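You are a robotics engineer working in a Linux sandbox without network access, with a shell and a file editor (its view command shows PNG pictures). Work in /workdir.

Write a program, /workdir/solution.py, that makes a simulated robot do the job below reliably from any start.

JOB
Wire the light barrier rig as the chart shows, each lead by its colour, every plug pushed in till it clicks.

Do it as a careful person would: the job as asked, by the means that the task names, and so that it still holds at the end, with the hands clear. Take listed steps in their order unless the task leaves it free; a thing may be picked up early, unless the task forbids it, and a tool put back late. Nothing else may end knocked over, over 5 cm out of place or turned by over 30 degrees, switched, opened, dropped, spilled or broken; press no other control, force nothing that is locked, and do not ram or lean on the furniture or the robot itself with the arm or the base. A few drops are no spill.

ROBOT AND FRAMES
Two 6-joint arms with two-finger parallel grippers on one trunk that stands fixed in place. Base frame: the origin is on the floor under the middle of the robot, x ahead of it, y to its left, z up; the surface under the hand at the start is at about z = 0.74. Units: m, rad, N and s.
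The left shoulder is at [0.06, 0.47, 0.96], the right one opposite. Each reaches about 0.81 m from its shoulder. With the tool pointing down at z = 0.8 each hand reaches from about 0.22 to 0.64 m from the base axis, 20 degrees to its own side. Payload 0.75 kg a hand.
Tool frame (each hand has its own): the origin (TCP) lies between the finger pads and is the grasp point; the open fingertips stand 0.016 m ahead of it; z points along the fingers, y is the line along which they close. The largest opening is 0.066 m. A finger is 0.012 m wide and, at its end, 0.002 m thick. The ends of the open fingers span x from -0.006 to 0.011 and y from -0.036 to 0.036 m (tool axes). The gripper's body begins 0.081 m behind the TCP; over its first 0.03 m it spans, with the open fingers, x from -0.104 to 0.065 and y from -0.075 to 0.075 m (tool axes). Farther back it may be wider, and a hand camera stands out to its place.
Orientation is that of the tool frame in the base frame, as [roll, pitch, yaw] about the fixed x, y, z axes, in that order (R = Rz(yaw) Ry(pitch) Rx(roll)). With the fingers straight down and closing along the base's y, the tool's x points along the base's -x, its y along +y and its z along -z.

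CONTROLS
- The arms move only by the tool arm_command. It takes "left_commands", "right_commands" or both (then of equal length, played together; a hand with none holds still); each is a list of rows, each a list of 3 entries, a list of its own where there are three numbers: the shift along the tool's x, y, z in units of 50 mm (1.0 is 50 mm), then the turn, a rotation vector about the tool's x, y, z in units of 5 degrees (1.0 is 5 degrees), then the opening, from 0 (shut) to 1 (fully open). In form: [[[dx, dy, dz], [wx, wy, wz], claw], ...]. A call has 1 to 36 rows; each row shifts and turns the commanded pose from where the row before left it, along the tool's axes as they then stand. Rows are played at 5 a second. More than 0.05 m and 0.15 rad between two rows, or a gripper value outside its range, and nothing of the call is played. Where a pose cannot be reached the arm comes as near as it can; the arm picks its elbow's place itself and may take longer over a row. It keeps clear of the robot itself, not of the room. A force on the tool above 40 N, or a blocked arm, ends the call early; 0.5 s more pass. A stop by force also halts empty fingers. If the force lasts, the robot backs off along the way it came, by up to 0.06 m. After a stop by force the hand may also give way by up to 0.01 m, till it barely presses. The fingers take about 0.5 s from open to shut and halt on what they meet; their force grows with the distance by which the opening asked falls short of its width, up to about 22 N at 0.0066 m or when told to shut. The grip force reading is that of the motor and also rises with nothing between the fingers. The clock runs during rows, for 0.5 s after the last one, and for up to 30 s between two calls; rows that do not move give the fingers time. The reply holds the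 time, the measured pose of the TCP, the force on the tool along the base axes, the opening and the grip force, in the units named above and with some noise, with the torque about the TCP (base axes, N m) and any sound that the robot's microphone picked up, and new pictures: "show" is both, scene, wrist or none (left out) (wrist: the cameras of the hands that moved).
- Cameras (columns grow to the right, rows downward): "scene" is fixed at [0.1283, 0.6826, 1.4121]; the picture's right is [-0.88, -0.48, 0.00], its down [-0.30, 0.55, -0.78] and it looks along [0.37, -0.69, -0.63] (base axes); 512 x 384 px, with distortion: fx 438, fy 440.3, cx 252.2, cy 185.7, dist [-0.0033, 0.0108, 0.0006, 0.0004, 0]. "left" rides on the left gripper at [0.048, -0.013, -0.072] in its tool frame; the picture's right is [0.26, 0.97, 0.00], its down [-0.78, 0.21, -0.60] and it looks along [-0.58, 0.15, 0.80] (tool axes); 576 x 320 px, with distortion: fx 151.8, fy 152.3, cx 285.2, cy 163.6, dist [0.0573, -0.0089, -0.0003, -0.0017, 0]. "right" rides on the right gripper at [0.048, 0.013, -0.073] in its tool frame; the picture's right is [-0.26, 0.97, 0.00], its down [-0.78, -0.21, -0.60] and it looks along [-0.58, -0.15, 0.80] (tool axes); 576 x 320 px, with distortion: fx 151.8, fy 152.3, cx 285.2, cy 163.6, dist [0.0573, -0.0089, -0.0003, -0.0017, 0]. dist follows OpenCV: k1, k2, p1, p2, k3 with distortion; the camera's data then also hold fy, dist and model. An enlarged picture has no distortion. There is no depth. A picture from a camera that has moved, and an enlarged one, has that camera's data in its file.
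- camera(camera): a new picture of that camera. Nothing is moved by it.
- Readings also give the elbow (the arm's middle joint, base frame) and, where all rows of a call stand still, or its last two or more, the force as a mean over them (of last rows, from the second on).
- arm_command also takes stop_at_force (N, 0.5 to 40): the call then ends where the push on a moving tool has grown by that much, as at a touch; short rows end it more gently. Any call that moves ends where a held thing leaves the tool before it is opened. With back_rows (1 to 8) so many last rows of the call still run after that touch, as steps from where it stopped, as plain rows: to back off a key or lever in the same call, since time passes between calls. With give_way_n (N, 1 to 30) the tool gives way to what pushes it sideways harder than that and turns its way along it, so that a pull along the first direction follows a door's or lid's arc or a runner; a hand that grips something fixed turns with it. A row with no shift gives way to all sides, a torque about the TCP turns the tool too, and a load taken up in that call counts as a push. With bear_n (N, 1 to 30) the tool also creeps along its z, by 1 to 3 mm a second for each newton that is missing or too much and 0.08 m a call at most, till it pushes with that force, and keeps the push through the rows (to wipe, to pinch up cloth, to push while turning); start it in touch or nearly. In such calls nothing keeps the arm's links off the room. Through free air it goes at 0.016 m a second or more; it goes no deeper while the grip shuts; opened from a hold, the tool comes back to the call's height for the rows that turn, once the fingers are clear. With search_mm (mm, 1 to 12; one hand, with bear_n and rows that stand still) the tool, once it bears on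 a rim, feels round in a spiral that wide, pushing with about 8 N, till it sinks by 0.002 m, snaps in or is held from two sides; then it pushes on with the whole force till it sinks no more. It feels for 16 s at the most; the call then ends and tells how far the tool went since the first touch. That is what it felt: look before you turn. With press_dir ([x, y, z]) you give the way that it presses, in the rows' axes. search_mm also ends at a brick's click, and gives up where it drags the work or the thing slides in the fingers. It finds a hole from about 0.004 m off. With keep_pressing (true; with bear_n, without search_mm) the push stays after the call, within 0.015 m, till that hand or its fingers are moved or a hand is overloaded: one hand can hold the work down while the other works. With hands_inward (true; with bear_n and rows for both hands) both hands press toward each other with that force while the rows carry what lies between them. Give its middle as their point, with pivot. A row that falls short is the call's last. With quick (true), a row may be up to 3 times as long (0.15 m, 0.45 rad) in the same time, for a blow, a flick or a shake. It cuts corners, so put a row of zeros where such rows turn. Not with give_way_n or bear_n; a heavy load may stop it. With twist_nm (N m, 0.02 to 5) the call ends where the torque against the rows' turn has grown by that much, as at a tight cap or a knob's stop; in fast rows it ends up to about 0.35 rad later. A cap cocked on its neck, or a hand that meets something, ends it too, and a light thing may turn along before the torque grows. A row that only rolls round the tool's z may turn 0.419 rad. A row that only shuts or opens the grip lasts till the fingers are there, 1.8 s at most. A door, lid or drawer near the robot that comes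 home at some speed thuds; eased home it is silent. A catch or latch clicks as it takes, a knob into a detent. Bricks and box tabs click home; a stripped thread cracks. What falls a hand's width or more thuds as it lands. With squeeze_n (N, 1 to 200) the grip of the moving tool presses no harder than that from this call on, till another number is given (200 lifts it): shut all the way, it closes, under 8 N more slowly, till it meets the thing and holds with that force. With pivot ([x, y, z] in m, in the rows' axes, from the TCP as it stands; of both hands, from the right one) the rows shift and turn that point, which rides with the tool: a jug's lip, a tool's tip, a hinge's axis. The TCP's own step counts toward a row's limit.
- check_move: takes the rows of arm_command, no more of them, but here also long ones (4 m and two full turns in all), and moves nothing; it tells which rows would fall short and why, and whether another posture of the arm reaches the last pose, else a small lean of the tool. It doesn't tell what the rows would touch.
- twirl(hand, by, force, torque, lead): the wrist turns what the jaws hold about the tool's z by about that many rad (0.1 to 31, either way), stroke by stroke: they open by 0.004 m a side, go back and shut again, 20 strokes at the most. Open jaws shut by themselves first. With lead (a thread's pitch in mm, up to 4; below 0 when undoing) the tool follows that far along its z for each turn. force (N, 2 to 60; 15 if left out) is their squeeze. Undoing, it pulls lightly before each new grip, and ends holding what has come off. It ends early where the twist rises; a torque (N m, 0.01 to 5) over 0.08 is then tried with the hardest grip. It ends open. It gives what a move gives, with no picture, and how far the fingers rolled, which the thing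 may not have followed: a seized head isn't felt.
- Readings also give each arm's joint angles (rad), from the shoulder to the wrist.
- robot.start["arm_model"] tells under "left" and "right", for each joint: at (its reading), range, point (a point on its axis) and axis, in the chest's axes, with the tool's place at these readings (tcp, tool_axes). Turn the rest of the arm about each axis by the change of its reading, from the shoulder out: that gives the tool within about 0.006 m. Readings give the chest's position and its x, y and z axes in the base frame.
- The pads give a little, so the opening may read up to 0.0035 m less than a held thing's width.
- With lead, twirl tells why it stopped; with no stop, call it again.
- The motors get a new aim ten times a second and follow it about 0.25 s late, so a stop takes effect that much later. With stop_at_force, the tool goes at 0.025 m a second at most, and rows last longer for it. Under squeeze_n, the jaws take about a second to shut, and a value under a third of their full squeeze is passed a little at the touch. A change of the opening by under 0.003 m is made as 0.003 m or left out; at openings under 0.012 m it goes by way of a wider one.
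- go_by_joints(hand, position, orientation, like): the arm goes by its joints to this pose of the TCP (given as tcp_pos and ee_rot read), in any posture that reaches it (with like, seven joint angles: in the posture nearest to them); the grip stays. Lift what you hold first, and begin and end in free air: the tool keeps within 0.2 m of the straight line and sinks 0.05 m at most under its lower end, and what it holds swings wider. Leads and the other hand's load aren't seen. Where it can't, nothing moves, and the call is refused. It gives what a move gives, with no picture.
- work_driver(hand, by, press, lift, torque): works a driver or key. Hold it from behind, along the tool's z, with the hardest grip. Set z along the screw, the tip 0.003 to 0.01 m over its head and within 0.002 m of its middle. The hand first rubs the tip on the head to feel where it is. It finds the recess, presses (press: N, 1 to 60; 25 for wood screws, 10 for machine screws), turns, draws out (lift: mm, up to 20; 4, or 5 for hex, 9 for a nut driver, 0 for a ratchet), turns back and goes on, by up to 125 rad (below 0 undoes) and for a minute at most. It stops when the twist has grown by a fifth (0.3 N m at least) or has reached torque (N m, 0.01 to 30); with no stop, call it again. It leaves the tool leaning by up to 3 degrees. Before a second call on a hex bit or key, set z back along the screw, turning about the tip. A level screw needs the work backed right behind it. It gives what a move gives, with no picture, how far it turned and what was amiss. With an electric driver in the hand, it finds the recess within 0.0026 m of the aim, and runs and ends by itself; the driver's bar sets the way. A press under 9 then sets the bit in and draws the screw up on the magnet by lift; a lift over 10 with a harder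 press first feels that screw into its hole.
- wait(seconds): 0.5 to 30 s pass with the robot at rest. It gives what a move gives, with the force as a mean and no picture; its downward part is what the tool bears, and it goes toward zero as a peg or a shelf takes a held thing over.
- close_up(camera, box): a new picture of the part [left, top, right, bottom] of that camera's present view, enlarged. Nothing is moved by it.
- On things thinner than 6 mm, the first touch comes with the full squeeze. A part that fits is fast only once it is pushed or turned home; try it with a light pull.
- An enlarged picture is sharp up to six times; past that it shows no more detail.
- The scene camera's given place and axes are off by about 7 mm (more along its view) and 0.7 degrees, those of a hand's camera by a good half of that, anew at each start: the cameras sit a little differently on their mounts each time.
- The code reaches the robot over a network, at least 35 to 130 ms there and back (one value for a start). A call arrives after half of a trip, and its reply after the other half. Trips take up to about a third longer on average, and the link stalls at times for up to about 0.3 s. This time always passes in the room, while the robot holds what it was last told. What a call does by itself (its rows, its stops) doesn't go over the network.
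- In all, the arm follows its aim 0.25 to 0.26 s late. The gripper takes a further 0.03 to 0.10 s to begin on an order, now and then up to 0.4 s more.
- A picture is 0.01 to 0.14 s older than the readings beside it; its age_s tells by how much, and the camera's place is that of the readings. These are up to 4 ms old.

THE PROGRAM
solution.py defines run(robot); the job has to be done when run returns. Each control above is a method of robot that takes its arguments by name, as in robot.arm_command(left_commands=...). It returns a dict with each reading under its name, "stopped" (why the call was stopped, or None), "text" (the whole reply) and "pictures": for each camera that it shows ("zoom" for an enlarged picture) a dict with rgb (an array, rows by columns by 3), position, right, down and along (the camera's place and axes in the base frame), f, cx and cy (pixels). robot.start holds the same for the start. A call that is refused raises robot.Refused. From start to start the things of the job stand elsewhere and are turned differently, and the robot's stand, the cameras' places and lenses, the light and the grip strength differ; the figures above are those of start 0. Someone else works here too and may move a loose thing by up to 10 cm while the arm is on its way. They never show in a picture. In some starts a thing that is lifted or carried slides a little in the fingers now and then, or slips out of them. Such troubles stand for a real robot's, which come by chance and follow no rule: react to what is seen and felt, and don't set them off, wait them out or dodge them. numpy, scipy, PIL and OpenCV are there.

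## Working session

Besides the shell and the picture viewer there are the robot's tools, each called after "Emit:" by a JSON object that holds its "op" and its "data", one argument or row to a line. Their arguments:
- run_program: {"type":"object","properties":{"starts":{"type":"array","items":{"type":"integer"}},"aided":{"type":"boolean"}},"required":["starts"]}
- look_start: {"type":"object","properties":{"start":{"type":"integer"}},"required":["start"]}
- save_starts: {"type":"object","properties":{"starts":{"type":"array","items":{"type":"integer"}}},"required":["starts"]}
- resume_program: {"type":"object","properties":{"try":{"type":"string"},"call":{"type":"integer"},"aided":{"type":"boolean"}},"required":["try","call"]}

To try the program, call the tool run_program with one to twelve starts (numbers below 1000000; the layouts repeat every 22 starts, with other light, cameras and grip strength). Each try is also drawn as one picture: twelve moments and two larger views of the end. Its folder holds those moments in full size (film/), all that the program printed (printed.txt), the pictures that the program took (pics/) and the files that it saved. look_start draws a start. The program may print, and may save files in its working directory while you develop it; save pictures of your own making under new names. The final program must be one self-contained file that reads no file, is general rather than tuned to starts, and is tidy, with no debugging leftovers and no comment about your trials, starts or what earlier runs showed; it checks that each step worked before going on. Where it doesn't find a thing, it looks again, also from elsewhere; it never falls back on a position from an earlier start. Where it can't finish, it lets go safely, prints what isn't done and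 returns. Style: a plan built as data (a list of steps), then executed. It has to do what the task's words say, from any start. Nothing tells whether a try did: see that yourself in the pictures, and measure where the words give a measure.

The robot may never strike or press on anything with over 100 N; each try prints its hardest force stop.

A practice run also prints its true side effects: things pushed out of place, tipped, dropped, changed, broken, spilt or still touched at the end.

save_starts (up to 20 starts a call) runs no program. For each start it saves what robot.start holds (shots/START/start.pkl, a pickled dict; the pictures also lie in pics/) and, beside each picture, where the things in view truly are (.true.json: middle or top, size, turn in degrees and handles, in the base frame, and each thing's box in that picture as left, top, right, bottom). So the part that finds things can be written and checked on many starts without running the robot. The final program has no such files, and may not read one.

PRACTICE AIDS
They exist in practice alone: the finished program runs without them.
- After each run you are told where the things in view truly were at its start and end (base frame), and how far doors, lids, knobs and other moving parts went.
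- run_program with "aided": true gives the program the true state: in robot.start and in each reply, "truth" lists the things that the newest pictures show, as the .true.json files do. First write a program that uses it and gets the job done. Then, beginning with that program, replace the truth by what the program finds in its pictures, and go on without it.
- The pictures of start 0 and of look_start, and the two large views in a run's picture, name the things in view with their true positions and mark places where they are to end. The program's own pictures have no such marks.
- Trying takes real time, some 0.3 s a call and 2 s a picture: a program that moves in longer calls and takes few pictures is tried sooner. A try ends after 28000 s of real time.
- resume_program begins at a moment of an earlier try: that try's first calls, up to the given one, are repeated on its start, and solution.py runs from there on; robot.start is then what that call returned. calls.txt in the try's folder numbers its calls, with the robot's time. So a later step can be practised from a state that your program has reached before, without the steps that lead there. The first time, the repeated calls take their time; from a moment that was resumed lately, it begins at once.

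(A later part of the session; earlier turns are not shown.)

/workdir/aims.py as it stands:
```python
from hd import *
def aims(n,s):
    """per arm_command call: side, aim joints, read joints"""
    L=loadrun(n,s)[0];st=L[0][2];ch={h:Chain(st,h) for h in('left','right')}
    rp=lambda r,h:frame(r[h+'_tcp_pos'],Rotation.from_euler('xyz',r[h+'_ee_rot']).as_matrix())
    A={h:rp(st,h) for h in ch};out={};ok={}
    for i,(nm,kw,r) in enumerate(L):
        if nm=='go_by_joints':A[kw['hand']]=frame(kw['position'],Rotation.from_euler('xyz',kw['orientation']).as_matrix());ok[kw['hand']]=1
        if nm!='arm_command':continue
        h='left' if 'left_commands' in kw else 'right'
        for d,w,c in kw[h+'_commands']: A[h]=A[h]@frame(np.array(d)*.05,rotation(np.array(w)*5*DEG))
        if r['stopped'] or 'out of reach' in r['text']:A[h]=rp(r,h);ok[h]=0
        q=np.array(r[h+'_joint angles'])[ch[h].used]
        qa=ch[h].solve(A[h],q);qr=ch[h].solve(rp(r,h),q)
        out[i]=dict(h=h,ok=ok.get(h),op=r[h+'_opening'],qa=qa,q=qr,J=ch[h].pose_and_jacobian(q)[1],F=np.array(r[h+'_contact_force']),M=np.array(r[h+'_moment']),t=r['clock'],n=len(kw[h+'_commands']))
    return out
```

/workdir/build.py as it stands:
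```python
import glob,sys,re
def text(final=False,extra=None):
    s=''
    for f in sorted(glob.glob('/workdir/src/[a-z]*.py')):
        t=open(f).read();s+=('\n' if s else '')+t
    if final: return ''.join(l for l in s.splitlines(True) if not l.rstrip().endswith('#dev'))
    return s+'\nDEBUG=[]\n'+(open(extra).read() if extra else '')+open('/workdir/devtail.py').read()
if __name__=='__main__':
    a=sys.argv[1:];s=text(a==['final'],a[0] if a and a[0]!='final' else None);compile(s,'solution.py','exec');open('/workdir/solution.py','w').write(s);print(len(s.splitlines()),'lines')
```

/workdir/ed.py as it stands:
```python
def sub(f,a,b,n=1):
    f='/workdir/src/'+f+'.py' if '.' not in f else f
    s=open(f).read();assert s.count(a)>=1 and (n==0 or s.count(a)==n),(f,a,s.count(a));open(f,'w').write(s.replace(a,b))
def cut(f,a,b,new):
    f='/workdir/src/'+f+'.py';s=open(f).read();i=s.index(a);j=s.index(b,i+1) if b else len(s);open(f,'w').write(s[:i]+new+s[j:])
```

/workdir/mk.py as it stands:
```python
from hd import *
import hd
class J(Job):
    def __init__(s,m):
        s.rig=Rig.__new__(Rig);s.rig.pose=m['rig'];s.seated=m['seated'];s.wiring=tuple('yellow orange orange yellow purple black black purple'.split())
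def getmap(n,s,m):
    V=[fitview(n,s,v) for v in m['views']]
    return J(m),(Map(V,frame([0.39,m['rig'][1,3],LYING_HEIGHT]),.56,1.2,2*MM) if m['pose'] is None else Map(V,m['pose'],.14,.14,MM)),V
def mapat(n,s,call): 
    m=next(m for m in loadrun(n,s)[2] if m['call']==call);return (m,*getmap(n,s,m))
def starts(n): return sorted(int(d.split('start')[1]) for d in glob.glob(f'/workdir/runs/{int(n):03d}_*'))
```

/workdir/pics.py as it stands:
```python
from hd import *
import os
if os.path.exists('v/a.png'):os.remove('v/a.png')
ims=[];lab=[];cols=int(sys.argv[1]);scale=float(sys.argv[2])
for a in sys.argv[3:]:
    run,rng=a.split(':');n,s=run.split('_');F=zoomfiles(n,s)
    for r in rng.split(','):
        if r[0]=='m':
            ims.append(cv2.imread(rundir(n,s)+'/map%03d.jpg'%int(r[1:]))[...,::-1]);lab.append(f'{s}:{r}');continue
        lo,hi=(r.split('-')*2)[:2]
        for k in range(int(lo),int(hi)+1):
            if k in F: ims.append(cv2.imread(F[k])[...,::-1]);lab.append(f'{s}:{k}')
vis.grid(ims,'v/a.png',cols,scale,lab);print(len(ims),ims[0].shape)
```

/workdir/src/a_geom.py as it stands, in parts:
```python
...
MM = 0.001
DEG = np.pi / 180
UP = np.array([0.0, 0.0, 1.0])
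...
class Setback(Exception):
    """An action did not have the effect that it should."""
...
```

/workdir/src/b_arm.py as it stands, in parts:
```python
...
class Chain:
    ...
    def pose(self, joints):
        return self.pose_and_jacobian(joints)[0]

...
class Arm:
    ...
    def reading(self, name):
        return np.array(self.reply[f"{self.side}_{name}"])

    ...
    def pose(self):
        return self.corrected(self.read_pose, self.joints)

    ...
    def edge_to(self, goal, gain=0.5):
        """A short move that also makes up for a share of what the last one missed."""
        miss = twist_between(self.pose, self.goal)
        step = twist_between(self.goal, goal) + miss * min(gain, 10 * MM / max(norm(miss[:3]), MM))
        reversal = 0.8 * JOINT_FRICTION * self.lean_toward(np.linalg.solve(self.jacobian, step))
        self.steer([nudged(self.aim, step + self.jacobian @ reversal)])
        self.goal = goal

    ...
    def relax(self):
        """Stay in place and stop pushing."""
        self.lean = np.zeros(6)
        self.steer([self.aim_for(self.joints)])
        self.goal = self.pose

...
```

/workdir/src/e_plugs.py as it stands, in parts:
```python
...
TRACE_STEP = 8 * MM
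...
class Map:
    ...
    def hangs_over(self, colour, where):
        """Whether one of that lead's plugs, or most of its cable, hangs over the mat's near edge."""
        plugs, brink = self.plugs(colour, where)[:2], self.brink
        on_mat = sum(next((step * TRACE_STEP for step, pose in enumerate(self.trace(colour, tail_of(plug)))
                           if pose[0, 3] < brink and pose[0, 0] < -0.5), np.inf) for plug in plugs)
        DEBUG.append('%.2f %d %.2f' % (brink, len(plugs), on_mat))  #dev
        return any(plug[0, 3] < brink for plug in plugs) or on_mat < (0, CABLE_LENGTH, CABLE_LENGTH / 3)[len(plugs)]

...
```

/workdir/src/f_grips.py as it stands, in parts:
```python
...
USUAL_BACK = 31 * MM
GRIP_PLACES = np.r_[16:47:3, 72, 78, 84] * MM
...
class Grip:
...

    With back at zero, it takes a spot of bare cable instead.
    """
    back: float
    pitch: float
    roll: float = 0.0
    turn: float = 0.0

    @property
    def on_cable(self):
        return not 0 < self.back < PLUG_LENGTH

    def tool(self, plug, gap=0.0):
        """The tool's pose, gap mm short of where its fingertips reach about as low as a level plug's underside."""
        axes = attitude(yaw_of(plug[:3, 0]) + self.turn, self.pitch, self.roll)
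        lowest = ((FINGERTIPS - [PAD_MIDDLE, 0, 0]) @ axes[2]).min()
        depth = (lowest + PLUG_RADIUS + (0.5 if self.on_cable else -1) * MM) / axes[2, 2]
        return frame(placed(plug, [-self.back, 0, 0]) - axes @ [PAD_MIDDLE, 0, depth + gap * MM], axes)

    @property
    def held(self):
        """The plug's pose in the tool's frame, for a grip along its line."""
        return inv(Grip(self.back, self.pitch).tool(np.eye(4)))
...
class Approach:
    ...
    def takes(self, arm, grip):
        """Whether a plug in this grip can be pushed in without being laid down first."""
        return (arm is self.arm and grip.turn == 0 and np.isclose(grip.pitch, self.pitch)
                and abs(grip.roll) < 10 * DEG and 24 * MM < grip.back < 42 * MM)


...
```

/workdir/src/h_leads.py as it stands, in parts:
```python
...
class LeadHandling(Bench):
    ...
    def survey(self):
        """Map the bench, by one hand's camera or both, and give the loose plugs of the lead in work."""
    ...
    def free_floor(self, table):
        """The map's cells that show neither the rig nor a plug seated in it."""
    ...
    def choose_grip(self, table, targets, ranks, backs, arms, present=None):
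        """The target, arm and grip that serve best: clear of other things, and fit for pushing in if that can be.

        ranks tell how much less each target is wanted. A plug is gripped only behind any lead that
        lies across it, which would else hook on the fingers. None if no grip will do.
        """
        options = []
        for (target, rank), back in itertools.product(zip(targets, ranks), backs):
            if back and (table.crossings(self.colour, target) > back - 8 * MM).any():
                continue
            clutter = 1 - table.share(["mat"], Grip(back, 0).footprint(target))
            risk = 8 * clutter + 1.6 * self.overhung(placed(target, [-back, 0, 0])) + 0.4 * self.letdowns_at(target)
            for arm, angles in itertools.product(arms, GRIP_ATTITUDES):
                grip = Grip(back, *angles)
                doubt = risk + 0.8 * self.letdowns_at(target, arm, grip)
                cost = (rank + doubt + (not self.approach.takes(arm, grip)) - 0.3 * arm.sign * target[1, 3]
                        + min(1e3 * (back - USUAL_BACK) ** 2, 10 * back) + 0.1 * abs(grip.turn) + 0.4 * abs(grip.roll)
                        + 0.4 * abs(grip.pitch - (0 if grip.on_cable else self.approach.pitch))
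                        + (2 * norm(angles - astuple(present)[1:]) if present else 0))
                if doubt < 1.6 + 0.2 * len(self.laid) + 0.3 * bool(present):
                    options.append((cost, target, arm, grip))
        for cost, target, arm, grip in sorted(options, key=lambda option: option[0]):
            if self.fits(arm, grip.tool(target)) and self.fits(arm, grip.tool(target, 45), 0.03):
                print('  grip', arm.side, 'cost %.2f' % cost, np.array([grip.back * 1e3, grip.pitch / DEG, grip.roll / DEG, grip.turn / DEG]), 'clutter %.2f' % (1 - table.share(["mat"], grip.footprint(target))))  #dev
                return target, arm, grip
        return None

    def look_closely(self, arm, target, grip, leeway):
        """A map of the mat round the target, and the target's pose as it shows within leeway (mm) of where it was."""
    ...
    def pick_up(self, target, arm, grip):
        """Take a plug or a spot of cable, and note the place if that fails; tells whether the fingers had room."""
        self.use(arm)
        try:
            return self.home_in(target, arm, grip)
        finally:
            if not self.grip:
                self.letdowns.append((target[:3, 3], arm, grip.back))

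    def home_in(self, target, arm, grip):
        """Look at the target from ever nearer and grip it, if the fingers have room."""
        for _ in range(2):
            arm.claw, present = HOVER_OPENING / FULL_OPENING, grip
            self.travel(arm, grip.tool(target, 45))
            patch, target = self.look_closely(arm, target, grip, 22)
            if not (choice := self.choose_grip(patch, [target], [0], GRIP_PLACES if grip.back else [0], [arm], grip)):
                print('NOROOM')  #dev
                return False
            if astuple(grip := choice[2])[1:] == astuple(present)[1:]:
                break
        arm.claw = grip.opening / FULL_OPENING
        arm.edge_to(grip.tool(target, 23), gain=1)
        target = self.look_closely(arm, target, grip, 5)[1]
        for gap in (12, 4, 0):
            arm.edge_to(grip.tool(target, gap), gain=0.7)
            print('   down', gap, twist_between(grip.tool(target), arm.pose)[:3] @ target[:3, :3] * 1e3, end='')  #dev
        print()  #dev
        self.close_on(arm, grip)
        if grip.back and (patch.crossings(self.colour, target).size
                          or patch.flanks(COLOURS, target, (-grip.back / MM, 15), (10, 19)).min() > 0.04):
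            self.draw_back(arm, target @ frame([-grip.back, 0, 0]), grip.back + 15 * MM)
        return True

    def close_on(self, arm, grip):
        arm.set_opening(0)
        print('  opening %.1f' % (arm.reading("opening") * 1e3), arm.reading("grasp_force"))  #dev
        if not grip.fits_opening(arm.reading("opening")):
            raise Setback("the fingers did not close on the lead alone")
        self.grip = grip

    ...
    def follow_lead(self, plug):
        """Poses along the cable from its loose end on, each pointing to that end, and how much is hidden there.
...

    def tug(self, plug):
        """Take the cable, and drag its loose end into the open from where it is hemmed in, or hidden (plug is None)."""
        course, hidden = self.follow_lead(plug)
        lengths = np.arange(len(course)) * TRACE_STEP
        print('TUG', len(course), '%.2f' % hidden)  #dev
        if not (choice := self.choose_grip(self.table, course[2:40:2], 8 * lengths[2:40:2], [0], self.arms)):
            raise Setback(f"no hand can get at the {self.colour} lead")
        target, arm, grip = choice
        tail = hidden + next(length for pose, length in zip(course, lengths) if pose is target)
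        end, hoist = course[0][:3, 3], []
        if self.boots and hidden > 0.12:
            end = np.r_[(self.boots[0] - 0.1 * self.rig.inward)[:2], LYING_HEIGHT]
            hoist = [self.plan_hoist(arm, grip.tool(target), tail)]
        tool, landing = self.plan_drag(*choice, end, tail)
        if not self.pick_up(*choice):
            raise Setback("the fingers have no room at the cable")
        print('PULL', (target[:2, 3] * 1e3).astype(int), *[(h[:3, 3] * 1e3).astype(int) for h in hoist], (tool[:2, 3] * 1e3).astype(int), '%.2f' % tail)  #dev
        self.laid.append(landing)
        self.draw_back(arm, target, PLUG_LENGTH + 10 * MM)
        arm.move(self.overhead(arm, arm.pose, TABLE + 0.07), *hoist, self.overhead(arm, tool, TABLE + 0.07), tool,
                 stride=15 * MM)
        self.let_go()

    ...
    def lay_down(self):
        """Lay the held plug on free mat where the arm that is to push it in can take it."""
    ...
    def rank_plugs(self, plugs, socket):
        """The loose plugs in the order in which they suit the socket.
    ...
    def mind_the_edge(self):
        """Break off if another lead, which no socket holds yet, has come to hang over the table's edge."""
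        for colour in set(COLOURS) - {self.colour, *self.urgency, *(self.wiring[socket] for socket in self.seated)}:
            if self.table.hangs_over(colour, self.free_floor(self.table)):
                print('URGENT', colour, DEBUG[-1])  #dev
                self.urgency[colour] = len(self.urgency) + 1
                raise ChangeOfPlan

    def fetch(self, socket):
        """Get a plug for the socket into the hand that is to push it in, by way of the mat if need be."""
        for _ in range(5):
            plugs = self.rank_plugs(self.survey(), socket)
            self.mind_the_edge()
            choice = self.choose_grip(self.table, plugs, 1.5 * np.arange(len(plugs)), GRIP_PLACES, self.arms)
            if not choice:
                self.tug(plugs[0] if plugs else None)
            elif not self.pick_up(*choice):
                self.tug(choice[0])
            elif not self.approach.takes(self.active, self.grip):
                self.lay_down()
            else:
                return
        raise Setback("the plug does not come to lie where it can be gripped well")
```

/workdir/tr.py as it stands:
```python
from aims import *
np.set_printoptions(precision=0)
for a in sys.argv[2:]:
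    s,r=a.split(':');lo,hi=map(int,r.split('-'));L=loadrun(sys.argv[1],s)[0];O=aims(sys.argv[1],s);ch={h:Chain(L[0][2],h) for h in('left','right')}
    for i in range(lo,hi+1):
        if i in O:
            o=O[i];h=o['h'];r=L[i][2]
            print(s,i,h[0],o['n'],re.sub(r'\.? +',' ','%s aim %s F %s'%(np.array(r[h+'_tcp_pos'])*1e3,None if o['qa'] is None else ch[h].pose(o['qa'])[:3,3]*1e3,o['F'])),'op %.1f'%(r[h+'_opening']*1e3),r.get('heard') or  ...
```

```bash
cd /workdir && cat > e2.py <<'E'
from ed import *
sub('e_plugs',' if pose[0, 3] < brink and pose[0, 0] < -0.5)',' if pose[0, 3] < brink)')
sub('h_leads','''        target = self.look_closely(arm, target, grip, 5)[1]
''','''        target, loads = self.look_closely(arm, target, grip, 5)[1], []
''')
sub('h_leads','''            arm.edge_to(grip.tool(target, gap), gain=0.7)
''','''            arm.edge_to(grip.tool(target, gap), gain=0.7)
            loads.append(arm.reading("contact_force") @ UP)
''')
sub('h_leads','''        self.close_on(arm, grip)
        if grip.back and''','''        if grip.on_cable and loads[-1] > loads[0] + 6:
            print('EASE')  #dev
            arm.relax()  # fingertips that press on the mat would jam as they close
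        self.close_on(arm, grip)
        if grip.back and''')
cut('h_leads','    def tug(self, plug):','        target, arm, grip = choice','''    def tug(self, *plugs):
        """Take the cable, and drag into the open one of these hemmed-in plugs, or else an end that is hidden."""
        for plug in (*plugs, None):
            course, hidden = self.follow_lead(plug)
            lengths = np.arange(len(course)) * TRACE_STEP
            print('TUG' + '?' * (plug is None), len(course), '%.2f' % hidden)  #dev
            if choice := self.choose_grip(self.table, course[2:40:2], 8 * lengths[2:40:2], [0], self.arms):
                break
        else:
            self.letdowns.append((course[0][:3, 3], None, 0))
            raise Setback(f"no hand can get at the {self.colour} lead")
''')
cut('h_leads','    def fetch(self, socket):',None,'''    def twin_in_danger(self, plugs):
        """Whether the lead's second loose end is over the edge, so that it could pull the first off the mat."""
        return (len(plugs) < self.loose_ends and len(self.letdowns) + len(self.laid) < 5
                and self.table.hangs_over(self.colour, self.free_floor(self.table)))

    def fetch(self, socket):
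        """Get a plug for the socket into the hand that is to push it in, by way of the mat if need be."""
        for _ in range(5):
            found = self.survey()
            self.mind_the_edge()
            plugs = self.rank_plugs(found, socket)
            choice = self.choose_grip(self.table, plugs, 1.5 * np.arange(len(plugs)), GRIP_PLACES, self.arms)
            if not choice:
                self.tug(*plugs)
            elif not self.approach.takes(*choice[1:]) and self.twin_in_danger(found):
                print('TWIN')  #dev
                self.tug()
            elif not self.pick_up(*choice):
                self.tug(choice[0])
            elif not self.approach.takes(self.active, self.grip):
                self.lay_down()
            else:
                return
        raise Setback("the plug does not come to lie where it can be gripped well")
''')
E
python e2.py && python res.py 41 129 114 47
```

```text
1750 lines
left 5.080061967712016e-25
right 6.678383879813233e-19
```

Emit:
{"op": "resume_program", "data": {
  "try": "041_start129",
  "call": 114
}}

```text
start 129: the program ran to its end; ended at 610 s after 338 calls; force stops 0; side effects: purple lead b is still touched; picture: runs/042_start129/film.png
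truly, at the start (base frame, m): yellow lead middle [0.239, 0.3, 0.743]; yellow plug middle [0.259, 0.142, 0.747], turned 9.0 degrees; orange lead middle [0.27, -0.149, 0.743]; orange plug middle [0.275, 0.012, 0.747], turned 144.0 degrees; orange plug middle [0.314, -0.012, 0.747], turned -27.0 degrees; black lead middle [0.434, 0.369, 0.743]; black plug middle [0.394, 0.214, 0.747], turned 162.0 degrees; black plug middle [0.44, 0.209, 0.747], turned 166.0 degrees; purple lead middle [0.225, -0.27, 0.743]; purple plug middle [0.187, -0.115, 0.747], turned 178.0 degrees; purple plug middle [0.232, -0.11, 0.747], turned 14.0 degrees; wiring chart middle [0.685, 0.093, 0.873], turned -97.0 degrees
truly, at the end (base frame, m): yellow lead middle [0.239, 0.3, 0.743]; yellow plug middle [0.212, 0.143, 0.747], turned 171.0 degrees; yellow plug middle [0.259, 0.142, 0.747], turned 9.0 degrees; orange lead middle [0.266, -0.147, 0.743]; orange plug middle [0.275, 0.012, 0.748], turned 138.0 degrees; orange plug middle [0.312, -0.014, 0.748], turned -30.0 degrees; black lead middle [0.434, 0.369, 0.743]; black plug middle [0.394, 0.214, 0.747], turned 162.0 degrees; black plug middle [0.44, 0.209, 0.747], turned 166.0 degrees; purple plug middle [0.172, -0.125, 0.762], turned -85.0 degrees; wiring chart middle [0.685, 0.093, 0.873], turned -97.0 degrees
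```

Emit:
{"op": "resume_program", "data": {
  "try": "041_start129",
  "call": 149
}}

```text
start 129: the program ran to its end; ended at 634 s after 268 calls; force stops 1, the hardest at 40 N; side effects: none; picture: runs/043_start129/film.png
truly, at the start (base frame, m): yellow lead middle [0.239, 0.3, 0.743]; yellow plug middle [0.259, 0.142, 0.747], turned 9.0 degrees; orange lead middle [0.27, -0.149, 0.743]; orange plug middle [0.275, 0.012, 0.747], turned 144.0 degrees; orange plug middle [0.314, -0.012, 0.747], turned -27.0 degrees; black lead middle [0.434, 0.369, 0.743]; black plug middle [0.394, 0.214, 0.747], turned 162.0 degrees; black plug middle [0.44, 0.209, 0.747], turned 166.0 degrees; purple lead middle [0.225, -0.27, 0.743]; purple plug middle [0.187, -0.115, 0.747], turned 178.0 degrees; purple plug middle [0.232, -0.11, 0.747], turned 14.0 degrees; wiring chart middle [0.685, 0.093, 0.873], turned -97.0 degrees
truly, at the end (base frame, m): yellow lead middle [0.239, 0.3, 0.743]; yellow plug middle [0.212, 0.143, 0.747], turned 171.0 degrees; yellow plug middle [0.259, 0.142, 0.747], turned 9.0 degrees; orange lead middle [0.332, -0.134, 0.743]; orange plug middle [0.325, 0.032, 0.747], turned 156.0 degrees; orange plug middle [0.334, 0.008, 0.747], turned 161.0 degrees; black lead middle [0.434, 0.369, 0.743]; black plug middle [0.394, 0.214, 0.747], turned 162.0 degrees; black plug middle [0.44, 0.209, 0.747], turned 166.0 degrees; purple lead middle [0.451, -0.196, 0.792]; purple plug middle [0.445, -0.305, 0.776], turned 89.0 degrees; purple plug middle [0.444, -0.014, 0.777], turned -90.0 degrees; magnifying glass middle [0.747, -0.44, 0.749], turned -70.0 degrees
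```

```bash
cd /workdir && for n in 42 43; do python brief.py $n 129:47 | cut -c1-420 | head -6; done
```

```text
== 042_start129 
4p r: m11(238,-108,98) m21(238,-108,98) TWIN TUG? 70 0.00 R0/20/26/0 PULL [ 200 -271] [ 392 -439] 0.11 DRAW75 m44(238,-108,98) m54(238,-108,98) TWIN TUG? 70 0.00 R0/20/26/0 EASE PULL [ 203 -282] [ 392 -438] 0.10 DRAW75 m78(239,-108,90) m88(239,-108,90) TWIN TUG? 70 0.00 R0/20/26/0 EASE PULL [ 201 -278] [ 392 -438] 0.10 DRAW75 m112(238,-108,98) m122(238,-108,98) TWIN TUG? 70 0.00 R0/20/26/0 EASE PULL [ 201 -279] [ 392
4p r: m180(239,-108,90) m190(239,-108,90) R78/0/17/0 c0.08 lay(380,-75,25) m214 m224 TUG? 1 0.28 !no_hand_get_purple_lea[224]
4p r: m233 m243 TUG? 1 0.28 !no_hand_get_purple_lea[243]
4p r: m252 m262 TUG? 1 0.28 !no_hand_get_purple_lea[262]
7p r: m271 m281 TUG? 1 0.28 !no_hand_get_purple_lea[281]
== 043_start129 
4p r: m11(274,-110,0) m21(274,-110,0) TWIN TUG? 13 0.23 NOROOM !fingers_have_no_room_c[25]
4p r: m34(274,-110,0) m44(274,-110,0) TWIN TUG? 13 0.23 R0/20/-8/0 PULL [ 228 -113] [ 305 -442] 0.28 DRAW75 m69(346,-429,7) m79(346,-429,7) TWIN TUG? 26 0.18 NOROOM !fingers_have_no_room_c[82]
4p r: m91(346,-431,7) m101(346,-431,7) TWIN TUG? 26 0.18 R0/20/8/0 EASE PULL [ 221 -376] [385 -40] 0.22 DRAW75 m125(423,-144,-112) m135(423,-144,-112) R28 <snap>
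7p r: m176 m186 TUG? 32 0.30 L0/30/0/0 c0.13 PULL [201 -54] [558 -10 940] [368 181] 0.32 DRAW70+ <40N> ![196]
7p r: m210(284,-46,-173) TUG 70 0.00 R0/0/0/0 PULL [347 -46] [ 397 -300] 0.03 DRAW45 m234(336,-314,-150) R31/20/8/0 <snap> SEATED {4, 7} END [268 t=634] real 542 cpu 106
```

```bash
cd /workdir && grep "opening\|look \[\|down 12" runs/042_start129/out.txt | head -12 | cut -c1-140; python tr.py 42 129:22-32 | cut -c1-90; python pics.py 3 0.9 042_129:23,25,57 || sed -n 1,12p pics.py
```

```text
  look [  1.7   1.    0.    0.    0.  -87.3] truth None [24 t=158]
  look [  0.    0.    0.    0.    0.  -87.3] truth None [26 t=159]
   down 12 [-4.9 -5.7  9.8]   down 4 [-2.2 -2.2  3. ]   down 0 [-1.  -1.4  1.3]
  opening 0.0 26.0
  look [  0.8   0.6   0.    0.    0.  -87.3] truth None [57 t=210]
  look [0. 0. 0. 0. 0. 0.] truth None [59 t=211]
   down 12 [-5.2 -5.  10.1]   down 4 [-1.6 -2.4  3.1]   down 0 [-1.2 -1.5  1.1]
  opening 0.0 26.1
  look [  1.6   1.1   0.    0.    0.  -87.3] truth None [91 t=263]
  look [ -0.9  -0.5   0.    0.    0.  -87.3] truth None [93 t=264]
   down 12 [-4.9 -5.9  9.7]   down 4 [-1.3 -1.1  3.7]   down 0 [-0.8  0.   1.5]
  opening 0.0 25.4
129 22 l 10 [ 293 417 1051.] aim [ 293 419 1056.] F [ 8 -2 4.] op 65.9  
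129 23 r 19 [ 222 -286 800.] aim [ 220 -284 799.] F [3 1 4.] op 38.0  
129 25 r 1 [ 212 -282 780.] aim [ 210 -281 781.] F [4 0 4.] op 17.0  
129 27 r 1 [ 206 -281 772.] aim [ 205 -281 772.] F [3 2 5.] op 17.0  
129 28 r 1 [ 201 -279 765.] aim [ 200 -279 766.] F [4 1 5.] op 17.0  
129 29 r 1 [ 200 -278 764.] aim [ 197 -278 763.] F [ 3 -2 11.] op 16.8  
129 30 r 2 [ 199 -278 762.] aim [ 197 -278 763.] F [3 0 6.] op 0.0  
129 31 r 8 [ 235 -342 768.] aim [ 240 -341 770.] F [-6 -1 1.] op 0.0  
129 32 r 18 [ 378 -446 772.] aim [ 382 -444 773.] F [-4 -1 4.] op 0.0  
1 (320, 576, 3)
```

View /workdir/v/a.png

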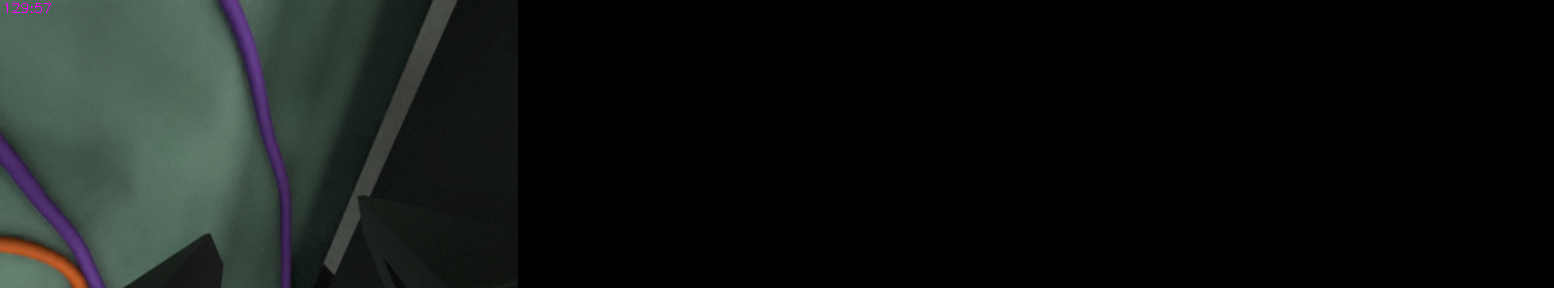

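```bash
cd /workdir && cat > t24.py <<'E'
import glob,re,collections,numpy as np
R=collections.defaultdict(list)
for f in glob.glob('runs/0[234]*/out.txt'):
    if int(f[5:8])<27: continue
    L=open(f).read().splitlines();g=None
    for i,l in enumerate(L):
        w=l.split()
        if w[:1]==['grip']: g=[float(x) for x in re.findall(r'\[(.*?)\]',l)[0].split()]
        if w[:1]==['opening'] and g:
            nxt=' '.join(L[i+1:i+5]).split('survey')[0]
            if not 0<g[0]<65 and len(g)==4: R[(abs(g[2]),g[0]>0,g[1]!=0)].append((float(w[1]),'left the tool' in nxt))
            g=None
for k in sorted(R):
    a=np.array(R[k]);print(k,len(a),'empty',(a[:,0]<.5).sum(),'lost',int(a[:,1].sum()),'median',np.median(a[:,0]))
E
python t24.py
```

```text
(0.0, False, False) 146 empty 9 lost 0 median 2.6
(0.0, False, True) 24 empty 2 lost 0 median 2.6
(0.0, True, False) 74 empty 0 lost 0 median 2.6
(0.0, True, True) 6 empty 0 lost 0 median 2.5
(8.0, False, False) 21 empty 2 lost 0 median 2.5
(8.0, False, True) 9 empty 1 lost 0 median 2.1
(8.0, True, False) 5 empty 0 lost 0 median 2.4
(8.0, True, True) 4 empty 0 lost 0 median 3.15
(17.0, False, False) 12 empty 1 lost 0 median 3.1500000000000004
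(17.0, False, True) 1 empty 0 lost 0 median 3.1
(17.0, True, False) 8 empty 0 lost 0 median 2.6500000000000004
(17.0, True, True) 2 empty 0 lost 0 median 2.8
(26.0, False, False) 7 empty 1 lost 0 median 1.9
(26.0, False, True) 4 empty 4 lost 0 median 0.0
(26.0, True, False) 1 empty 0 lost 0 median 2.8
(26.0, True, True) 1 empty 0 lost 0 median 2.7
(35.0, False, False) 1 empty 0 lost 1 median 2.3
(35.0, False, True) 1 empty 1 lost 0 median 0.0
(35.0, True, False) 4 empty 0 lost 0 median 3.45
```

```bash
cd /workdir && cat > e2.py <<'E'
from ed import *
sub('f_grips','''    def tool(self, plug, gap=0.0):''','''    @property
    def awkwardness(self):
        """How much less sure this grip is than the usual one; rolled fingers may close above a cable that lies flat."""
        return (min(1e3 * (self.back - USUAL_BACK) ** 2, 10 * self.back) + 0.1 * abs(self.turn) + 0.4 * abs(self.roll)
                + 2.5 * (not self.back and abs(self.roll) > 20 * DEG))

    def tool(self, plug, gap=0.0):''')
sub('h_leads','''                        + min(1e3 * (back - USUAL_BACK) ** 2, 10 * back) + 0.1 * abs(grip.turn) + 0.4 * abs(grip.roll)
                        + 0.4 * abs(grip.pitch''','''                        + grip.awkwardness + 0.4 * abs(grip.pitch''')
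sub('h_leads','''            if not self.grip:
                self.letdowns''','''            if not self.grip or arm.reading("opening") < 0.5 * MM:
                self.letdowns''')
sub('h_leads','and note the place if that fails; tells','and note the place if that may have failed; tells')
E
grep -q awkwardness src/f_grips.py || python e2.py; python res.py 41 129 114 47
```

```text
1755 lines
left 5.080061967712016e-25
right 6.678383879813233e-19
```

Emit:
{"op": "resume_program", "data": {
  "try": "041_start129",
  "call": 114
}}

```text
start 129: the program ran to its end; ended at 472 s after 231 calls; force stops 1, the hardest at 40 N; side effects: none; picture: runs/044_start129/film.png
truly, at the start (base frame, m): yellow lead middle [0.239, 0.3, 0.743]; yellow plug middle [0.259, 0.142, 0.747], turned 9.0 degrees; orange lead middle [0.27, -0.149, 0.743]; orange plug middle [0.275, 0.012, 0.747], turned 144.0 degrees; orange plug middle [0.314, -0.012, 0.747], turned -27.0 degrees; black lead middle [0.434, 0.369, 0.743]; black plug middle [0.394, 0.214, 0.747], turned 162.0 degrees; black plug middle [0.44, 0.209, 0.747], turned 166.0 degrees; purple lead middle [0.225, -0.27, 0.743]; purple plug middle [0.187, -0.115, 0.747], turned 178.0 degrees; purple plug middle [0.232, -0.11, 0.747], turned 14.0 degrees; wiring chart middle [0.685, 0.093, 0.873], turned -97.0 degrees
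truly, at the end (base frame, m): yellow lead middle [0.239, 0.3, 0.743]; yellow plug middle [0.212, 0.143, 0.747], turned 172.0 degrees; yellow plug middle [0.258, 0.142, 0.748], turned 27.0 degrees; orange lead middle [0.296, -0.101, 0.743]; orange plug middle [0.332, 0.051, 0.748], turned 113.0 degrees; orange plug middle [0.365, 0.027, 0.748], turned -34.0 degrees; black lead middle [0.434, 0.369, 0.743]; black plug middle [0.394, 0.214, 0.747], turned 162.0 degrees; black plug middle [0.44, 0.209, 0.747], turned 166.0 degrees; purple lead middle [0.323, -0.153, 0.782]; purple plug middle [0.445, -0.305, 0.777], turned 84.0 degrees; purple plug middle [0.444, -0.014, 0.777], turned -119.0 degrees; magnifying glass middle [0.747, -0.44, 0.749], turned -70.0 degrees
```

Emit:
{"op": "resume_program", "data": {
  "try": "041_start129",
  "call": 92
}}

```text
start 129: the program ran to its end; ended at 347 s after 167 calls; force stops 0; side effects: none; picture: runs/045_start129/film.png
truly, at the start (base frame, m): yellow lead middle [0.239, 0.3, 0.743]; yellow plug middle [0.259, 0.142, 0.747], turned 9.0 degrees; orange lead middle [0.27, -0.149, 0.743]; orange plug middle [0.275, 0.012, 0.747], turned 144.0 degrees; orange plug middle [0.314, -0.012, 0.747], turned -27.0 degrees; black lead middle [0.434, 0.369, 0.743]; black plug middle [0.394, 0.214, 0.747], turned 162.0 degrees; black plug middle [0.44, 0.209, 0.747], turned 166.0 degrees; purple lead middle [0.225, -0.27, 0.743]; purple plug middle [0.187, -0.115, 0.747], turned 178.0 degrees; purple plug middle [0.232, -0.11, 0.747], turned 14.0 degrees; wiring chart middle [0.685, 0.093, 0.873], turned -97.0 degrees
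truly, at the end (base frame, m): yellow lead middle [0.239, 0.3, 0.743]; yellow plug middle [0.259, 0.142, 0.747], turned 9.0 degrees; orange lead middle [0.275, -0.149, 0.743]; orange plug middle [0.285, 0.008, 0.748], turned 138.0 degrees; orange plug middle [0.315, -0.011, 0.748], turned -26.0 degrees; black lead middle [0.434, 0.369, 0.743]; black plug middle [0.394, 0.214, 0.747], turned 162.0 degrees; black plug middle [0.44, 0.209, 0.747], turned 166.0 degrees; purple lead middle [0.341, -0.164, 0.757]; purple plug middle [0.445, -0.014, 0.776], turned -87.0 degrees; purple plug middle [0.444, -0.305, 0.776], turned -89.0 degrees; magnifying glass middle [0.747, -0.44, 0.749], turned -70.0 degrees
```

```bash
cd /workdir && for n in 44 45; do python brief.py $n 129:47 | cut -c1-420 | head -5; done
```

```text
== 044_start129 
4p r: m11(238,-108,98) m21(238,-108,98) TUG 69 0.00 R0/20/17/0 EASE PULL [ 241 -156] [ 367 -164] 0.02 DRAW75 m45(355,-116,90) m55(355,-116,90) R31 <snap>
7p r: m95 m105 TUG? 32 0.30 L0/30/0/0 c0.18 PULL [197 -34] [558 -10 940] [268 101] 0.32 DRAW114+ <40N> ![115]
7p r: m129(270,6,165) L31 lay(395,-90,-25) m153(323,-93,-90) TUG 55 0.00 L0/0/0/0 PULL [365  59] [357 237] 0.13 DRAW75 m175(304,147,-165) L31 DRAW46 lay(410,-60,-25) m200(368,-58,-60) R31 <snap> SEATED {4, 7} END [231 t=472] real 416 cpu 74
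== 045_start129 
4p r: m11(238,-106,98)(193,-112,90) TUG 69 0.00 R0/20/17/0 EASE PULL [ 215 -349] [ 408 -442] 0.21 DRAW75 m34(240,-124,98)(216,-130,98) R16/0/26/0 lay(380,-45,25) m57(226,-73,120)(356,-61,52) R28 <snap>
7p r: m95(236,-42,98) NOROOM TUG 70 0.00 !lead_not_where_seen[103]
7p r: m112(234,-43,105) L16/0/26/0 c0.17 lay(335,120,50) m136(311,99,68) R28 <snap> SEATED {4, 7} END [167 t=347] real 519 cpu 67
```

```bash
cd /workdir && cat > e2.py <<'E'
from ed import *
sub('h_leads','''            if not choice:
                self.tug(*plugs)
            elif not self.approach.takes(*choice[1:]) and self.twin_in_danger(found):
                print('TWIN')  #dev
                self.tug()
''','''            if not (choice and self.approach.takes(*choice[1:])) and self.twin_in_danger(found):
                print('TWIN')  #dev
                self.tug()
            elif not choice:
                self.tug(*plugs)
''')
E
python e2.py; python build.py final; awk 'length>125' solution.py | wc -l; awk 'length>120' solution.py | wc -l; grep -n "print\|DEBUG\|imwrite\|open(" solution.py; python -m pyflakes solution.py 2>&1 | head -3; python - <<'E'
import re,collections
s=open('/workdir/solution.py').read();c=collections.Counter(re.findall(r'\w+',s))
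names=re.findall(r'def (\w+)',s)+re.findall(r'\b([A-Z][A-Z_]{2,})\b',s)+re.findall(r'self\.(\w+)',s)
print({n for n in names if c[n]<2})
E
cat src/d_rig.py; python build.py
```

```text
1632 lines
3
14
915:    def footprint(self, plug):
1153:            clutter = 1 - table.share(["mat"], Grip(back, 0).footprint(target))
1587:    print(f"Could not {step.purpose}: {reason}")
1632:        print("Not done: no plug is home in", ", ".join(SOCKET_NAMES[socket] for socket in job.open_sockets))
python3.13: No module named pyflakes
{'run', 'LAMP', 'VALVE', 'SENDER', 'ZXY', 'RECEIVER'}

# ----------------------------------------------------------------------------------- the rig

def find_ring(view, guess, inward, width, height):
    """The most ring-like spot in a window on the rig's front."""
    cell = 0.5 * MM
    grid = plane_grid(guess, np.cross(inward, UP), -UP, width + 16 * MM, height + 16 * MM, cell)
    light = np.log(view.flatten(grid).sum(-1) + 30)
    spokes = []
    for angle in np.arange(16) * np.pi / 8:
        def at(radius):
            shift = np.float32([[1, 0, -radius * np.cos(angle) / cell], [0, 1, -radius * np.sin(angle) / cell]])
            return cv2.warpAffine(light, shift, light.shape[::-1], borderMode=cv2.BORDER_REPLICATE)
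        spokes.append(np.maximum(at(RING_RADIUS - 0.3 * MM), at(RING_RADIUS + 0.4 * MM))
                      - np.maximum.reduce([at(0), at(2 * MM), at(3.6 * MM)]))
    score = np.sort(spokes, axis=0)[1:6].mean(0) * view.shows(grid)
    return grid[np.unravel_index(score.argmax(), score.shape)], score.max()


def fit_ring(view, guess, inward, width=24 * MM, height=24 * MM):
    """The centre of the socket near the guess, its distance judged by its size; None if none shows."""
    centre, score = find_ring(view, guess, inward, width, height)
    if score < 0.08:
        return None
    for _ in range(2):
        pixel = view.pixel_size(centre)
        span = np.arange(-int(14 * MM / pixel), int(14 * MM / pixel) + 1, max(1, int(0.25 * MM / pixel)))
        pixels = lattice(span, span) + view.project(centre).astype(int)
        spots = view.on_plane(pixels, centre, inward)
        near = view.shows(spots) & (abs(norm(spots - centre, axis=1) - RING_RADIUS) < 1.4 * MM + 1.5 * pixel)
        if near.sum() < 40:
            return None
        rays, seen = view.rays(pixels[near]), view.rgb[pixels[near, 1], pixels[near, 0]]
        shading = np.c_[np.ones(len(rays)), unit(spots[near] - centre) @ pointing(centre, inward)[:3, 1:3]]

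        def misfit(state):
            middle = centre + state[:3] * MM - view.origin
            outside = norm(rays * (middle @ inward / (rays @ inward))[:, None] - middle, axis=1) - RING_RADIUS
            zones = ndtr((outside[:, None] + [1.0, RING_WIDTH / 2, -RING_WIDTH / 2]) / (pixel * np.exp(state[3])))
            basis = (zones[:, :, None] * shading[:, None]).reshape(len(rays), -1)
            return (seen - basis @ np.linalg.lstsq(basis, seen, rcond=None)[0]).ravel()

        fit = least_squares(misfit, np.zeros(4), method="lm", diff_step=1e-4, max_nfev=100)
        centre = centre + fit.x[:3] * MM
        if not 0.03 < view.pixel_size(centre) * view.focal[0] < 0.8:
            return None
    unexplained = fit.fun.var() / seen.var(0).mean()
    DEBUG.append((score, unexplained, np.exp(fit.x[3])))  #dev
    return centre if unexplained < 0.5 and np.exp(fit.x[3]) < 6 else None


def find_block(views):
    """Roughly where the yellow block is, or None."""
    grid = plane_grid(np.array([0.55, 0.0, SOCKET_HEIGHT]), -heading(90 * DEG), -heading(0), 0.9, 0.5, 3 * MM)
    image, seen, _ = mosaic(views, grid)
    yellow = (classify(image, 255)["yellow"] * seen > 0.5).astype(np.uint8)
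    count, labels, stats, _ = cv2.connectedComponentsWithStats(cv2.erode(yellow, np.ones((7, 7), np.uint8)))
    return grid[labels == 1 + stats[1:, cv2.CC_STAT_AREA].argmax()].mean(0) if count > 1 else None


def find_ports(view):
    """The block's four ports from left to right: the lowest even row of dark spots on yellow."""
    yellow = classify(cv2.GaussianBlur(view.rgb, (0, 0), 0.8), 255)["yellow"] > 0.5
    if not yellow.any():
        return None
    yellow &= view.rgb[..., 0] > 0.55 * np.median(view.rgb[yellow, 0])
    _, _, stats, middles = cv2.connectedComponentsWithStats((~yellow).astype(np.uint8))
    spots = view.on_plane(middles, SOCKET_HEIGHT * UP, UP)
    areas = stats[:, cv2.CC_STAT_AREA] * (view.pixel_size(spots) / RING_RADIUS) ** 2 / np.pi
    spots = sorted(spots[(areas > 0.3) & (areas < 2)], key=lambda spot: -spot[1])
    rows = []
    for row in itertools.combinations(spots, 4):
        gaps = np.diff(row, axis=0)
        if np.ptp(gaps, axis=0).max() < 0.15 * PORT_PITCH and abs(norm(gaps[1]) / PORT_PITCH - 1) < 0.25:
            rows.append(np.array(row))
    return min(rows, key=lambda row: row[:, 0].mean(), default=None)


def read_chart(views, rig):
    """The lead colour for each socket from left to right, or None.

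    Under the chart's row of devices eight lines hang side by side, one from each socket. Scan
    lines across the paper that cut just eight thin strokes, two of each colour, vote on their order.
    """
    votes = Counter()
    for slope in np.arange(-12, 13, 3) * DEG:
        axes = rig.pose[:3, :3] @ rotation([slope, 0, 0])
        grid = plane_grid(placed(rig.pose, [0.13, 0, 0.12]), -axes[:, 1], -axes[:, 2], 0.9, 0.3, MM)
        image, seen, _ = mosaic(views, grid[::3])
        white = np.percentile(image[seen].min(-1), 97) if seen.any() else 255
        paper = (image.min(-1) > 0.6 * white) & (image.min(-1) > 0.7 * image.max(-1))
        kinds = classify(image, 0.8 * white)
        likeness = np.stack([kinds[colour] * (0.3 if colour == "black" else 1) for colour in COLOURS], -1)
        for blank, row in zip(paper, likeness):
            changes = np.flatnonzero(np.diff(blank)) + 1
            strokes = [row[start:end].sum(0) for start, end in zip(changes, changes[1:])
                       if not blank[start] and 2 <= end - start <= 12]
            found = tuple(COLOURS[stroke.argmax()] for stroke in strokes if stroke.max() > 0.3)
            if sorted(found) == sorted(COLOURS * 2):
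                votes[found] += 1
    DEBUG.append(votes)  #dev
    return next((found for found, count in votes.most_common(1) if count >= 3), None)


class Rig:
    """The row of sockets. Its frame lies amid the block's ports, with x pointing into them."""

    def __init__(self, ports):
        self.pose = pointing(ports.mean(0), np.cross(ports[0] - ports[-1], UP))

    @property
    def inward(self):
        return self.pose[:3, 0]

    @property
    def sockets(self):
        return self.pose[:3, 3] + SOCKET_PLACES[:, None] * self.pose[:3, 1]

    def local(self, points):
        return placed(inv(self.pose), points)


def calibrate(rig, arms, sightings):
    """Fit the rig's place, the joints' zero errors and the cameras' turns to (view, socket, pixel) sightings."""
    def adopt(state):
        rig.pose = pointing([*state[:2], SOCKET_HEIGHT], heading(state[2]))
        for arm, errors in zip(arms, state[3:].reshape(len(arms), -1)):
            arm.joint_errors, arm.mount_twist[3:] = errors[:6].copy(), errors[6:]
        for view, _, _ in sightings:
            view.locate()

    def misfit(state):
        adopt(state)
        misses = [(view.project(rig.sockets[socket]) - pixel) / view.focal for view, socket, pixel in sightings]
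        return np.r_[np.arcsinh(np.ravel(misses) / 0.002), state[3:] / usual]

    usual = np.tile([20, 10, 10, 35, 20, 40, 6, 6, 6], len(arms)) * 1e-3
    start = np.r_[rig.pose[:2, 3], yaw_of(rig.inward),
                  np.ravel([np.r_[arm.joint_errors, arm.mount_twist[3:]] for arm in arms])]
    fit = least_squares(misfit, start, x_scale=0.01, ftol=1e-4, max_nfev=30)
    adopt(fit.x)
    return np.sinh(fit.fun[:2 * len(sightings)]) * 2  #dev
1736 lines
```

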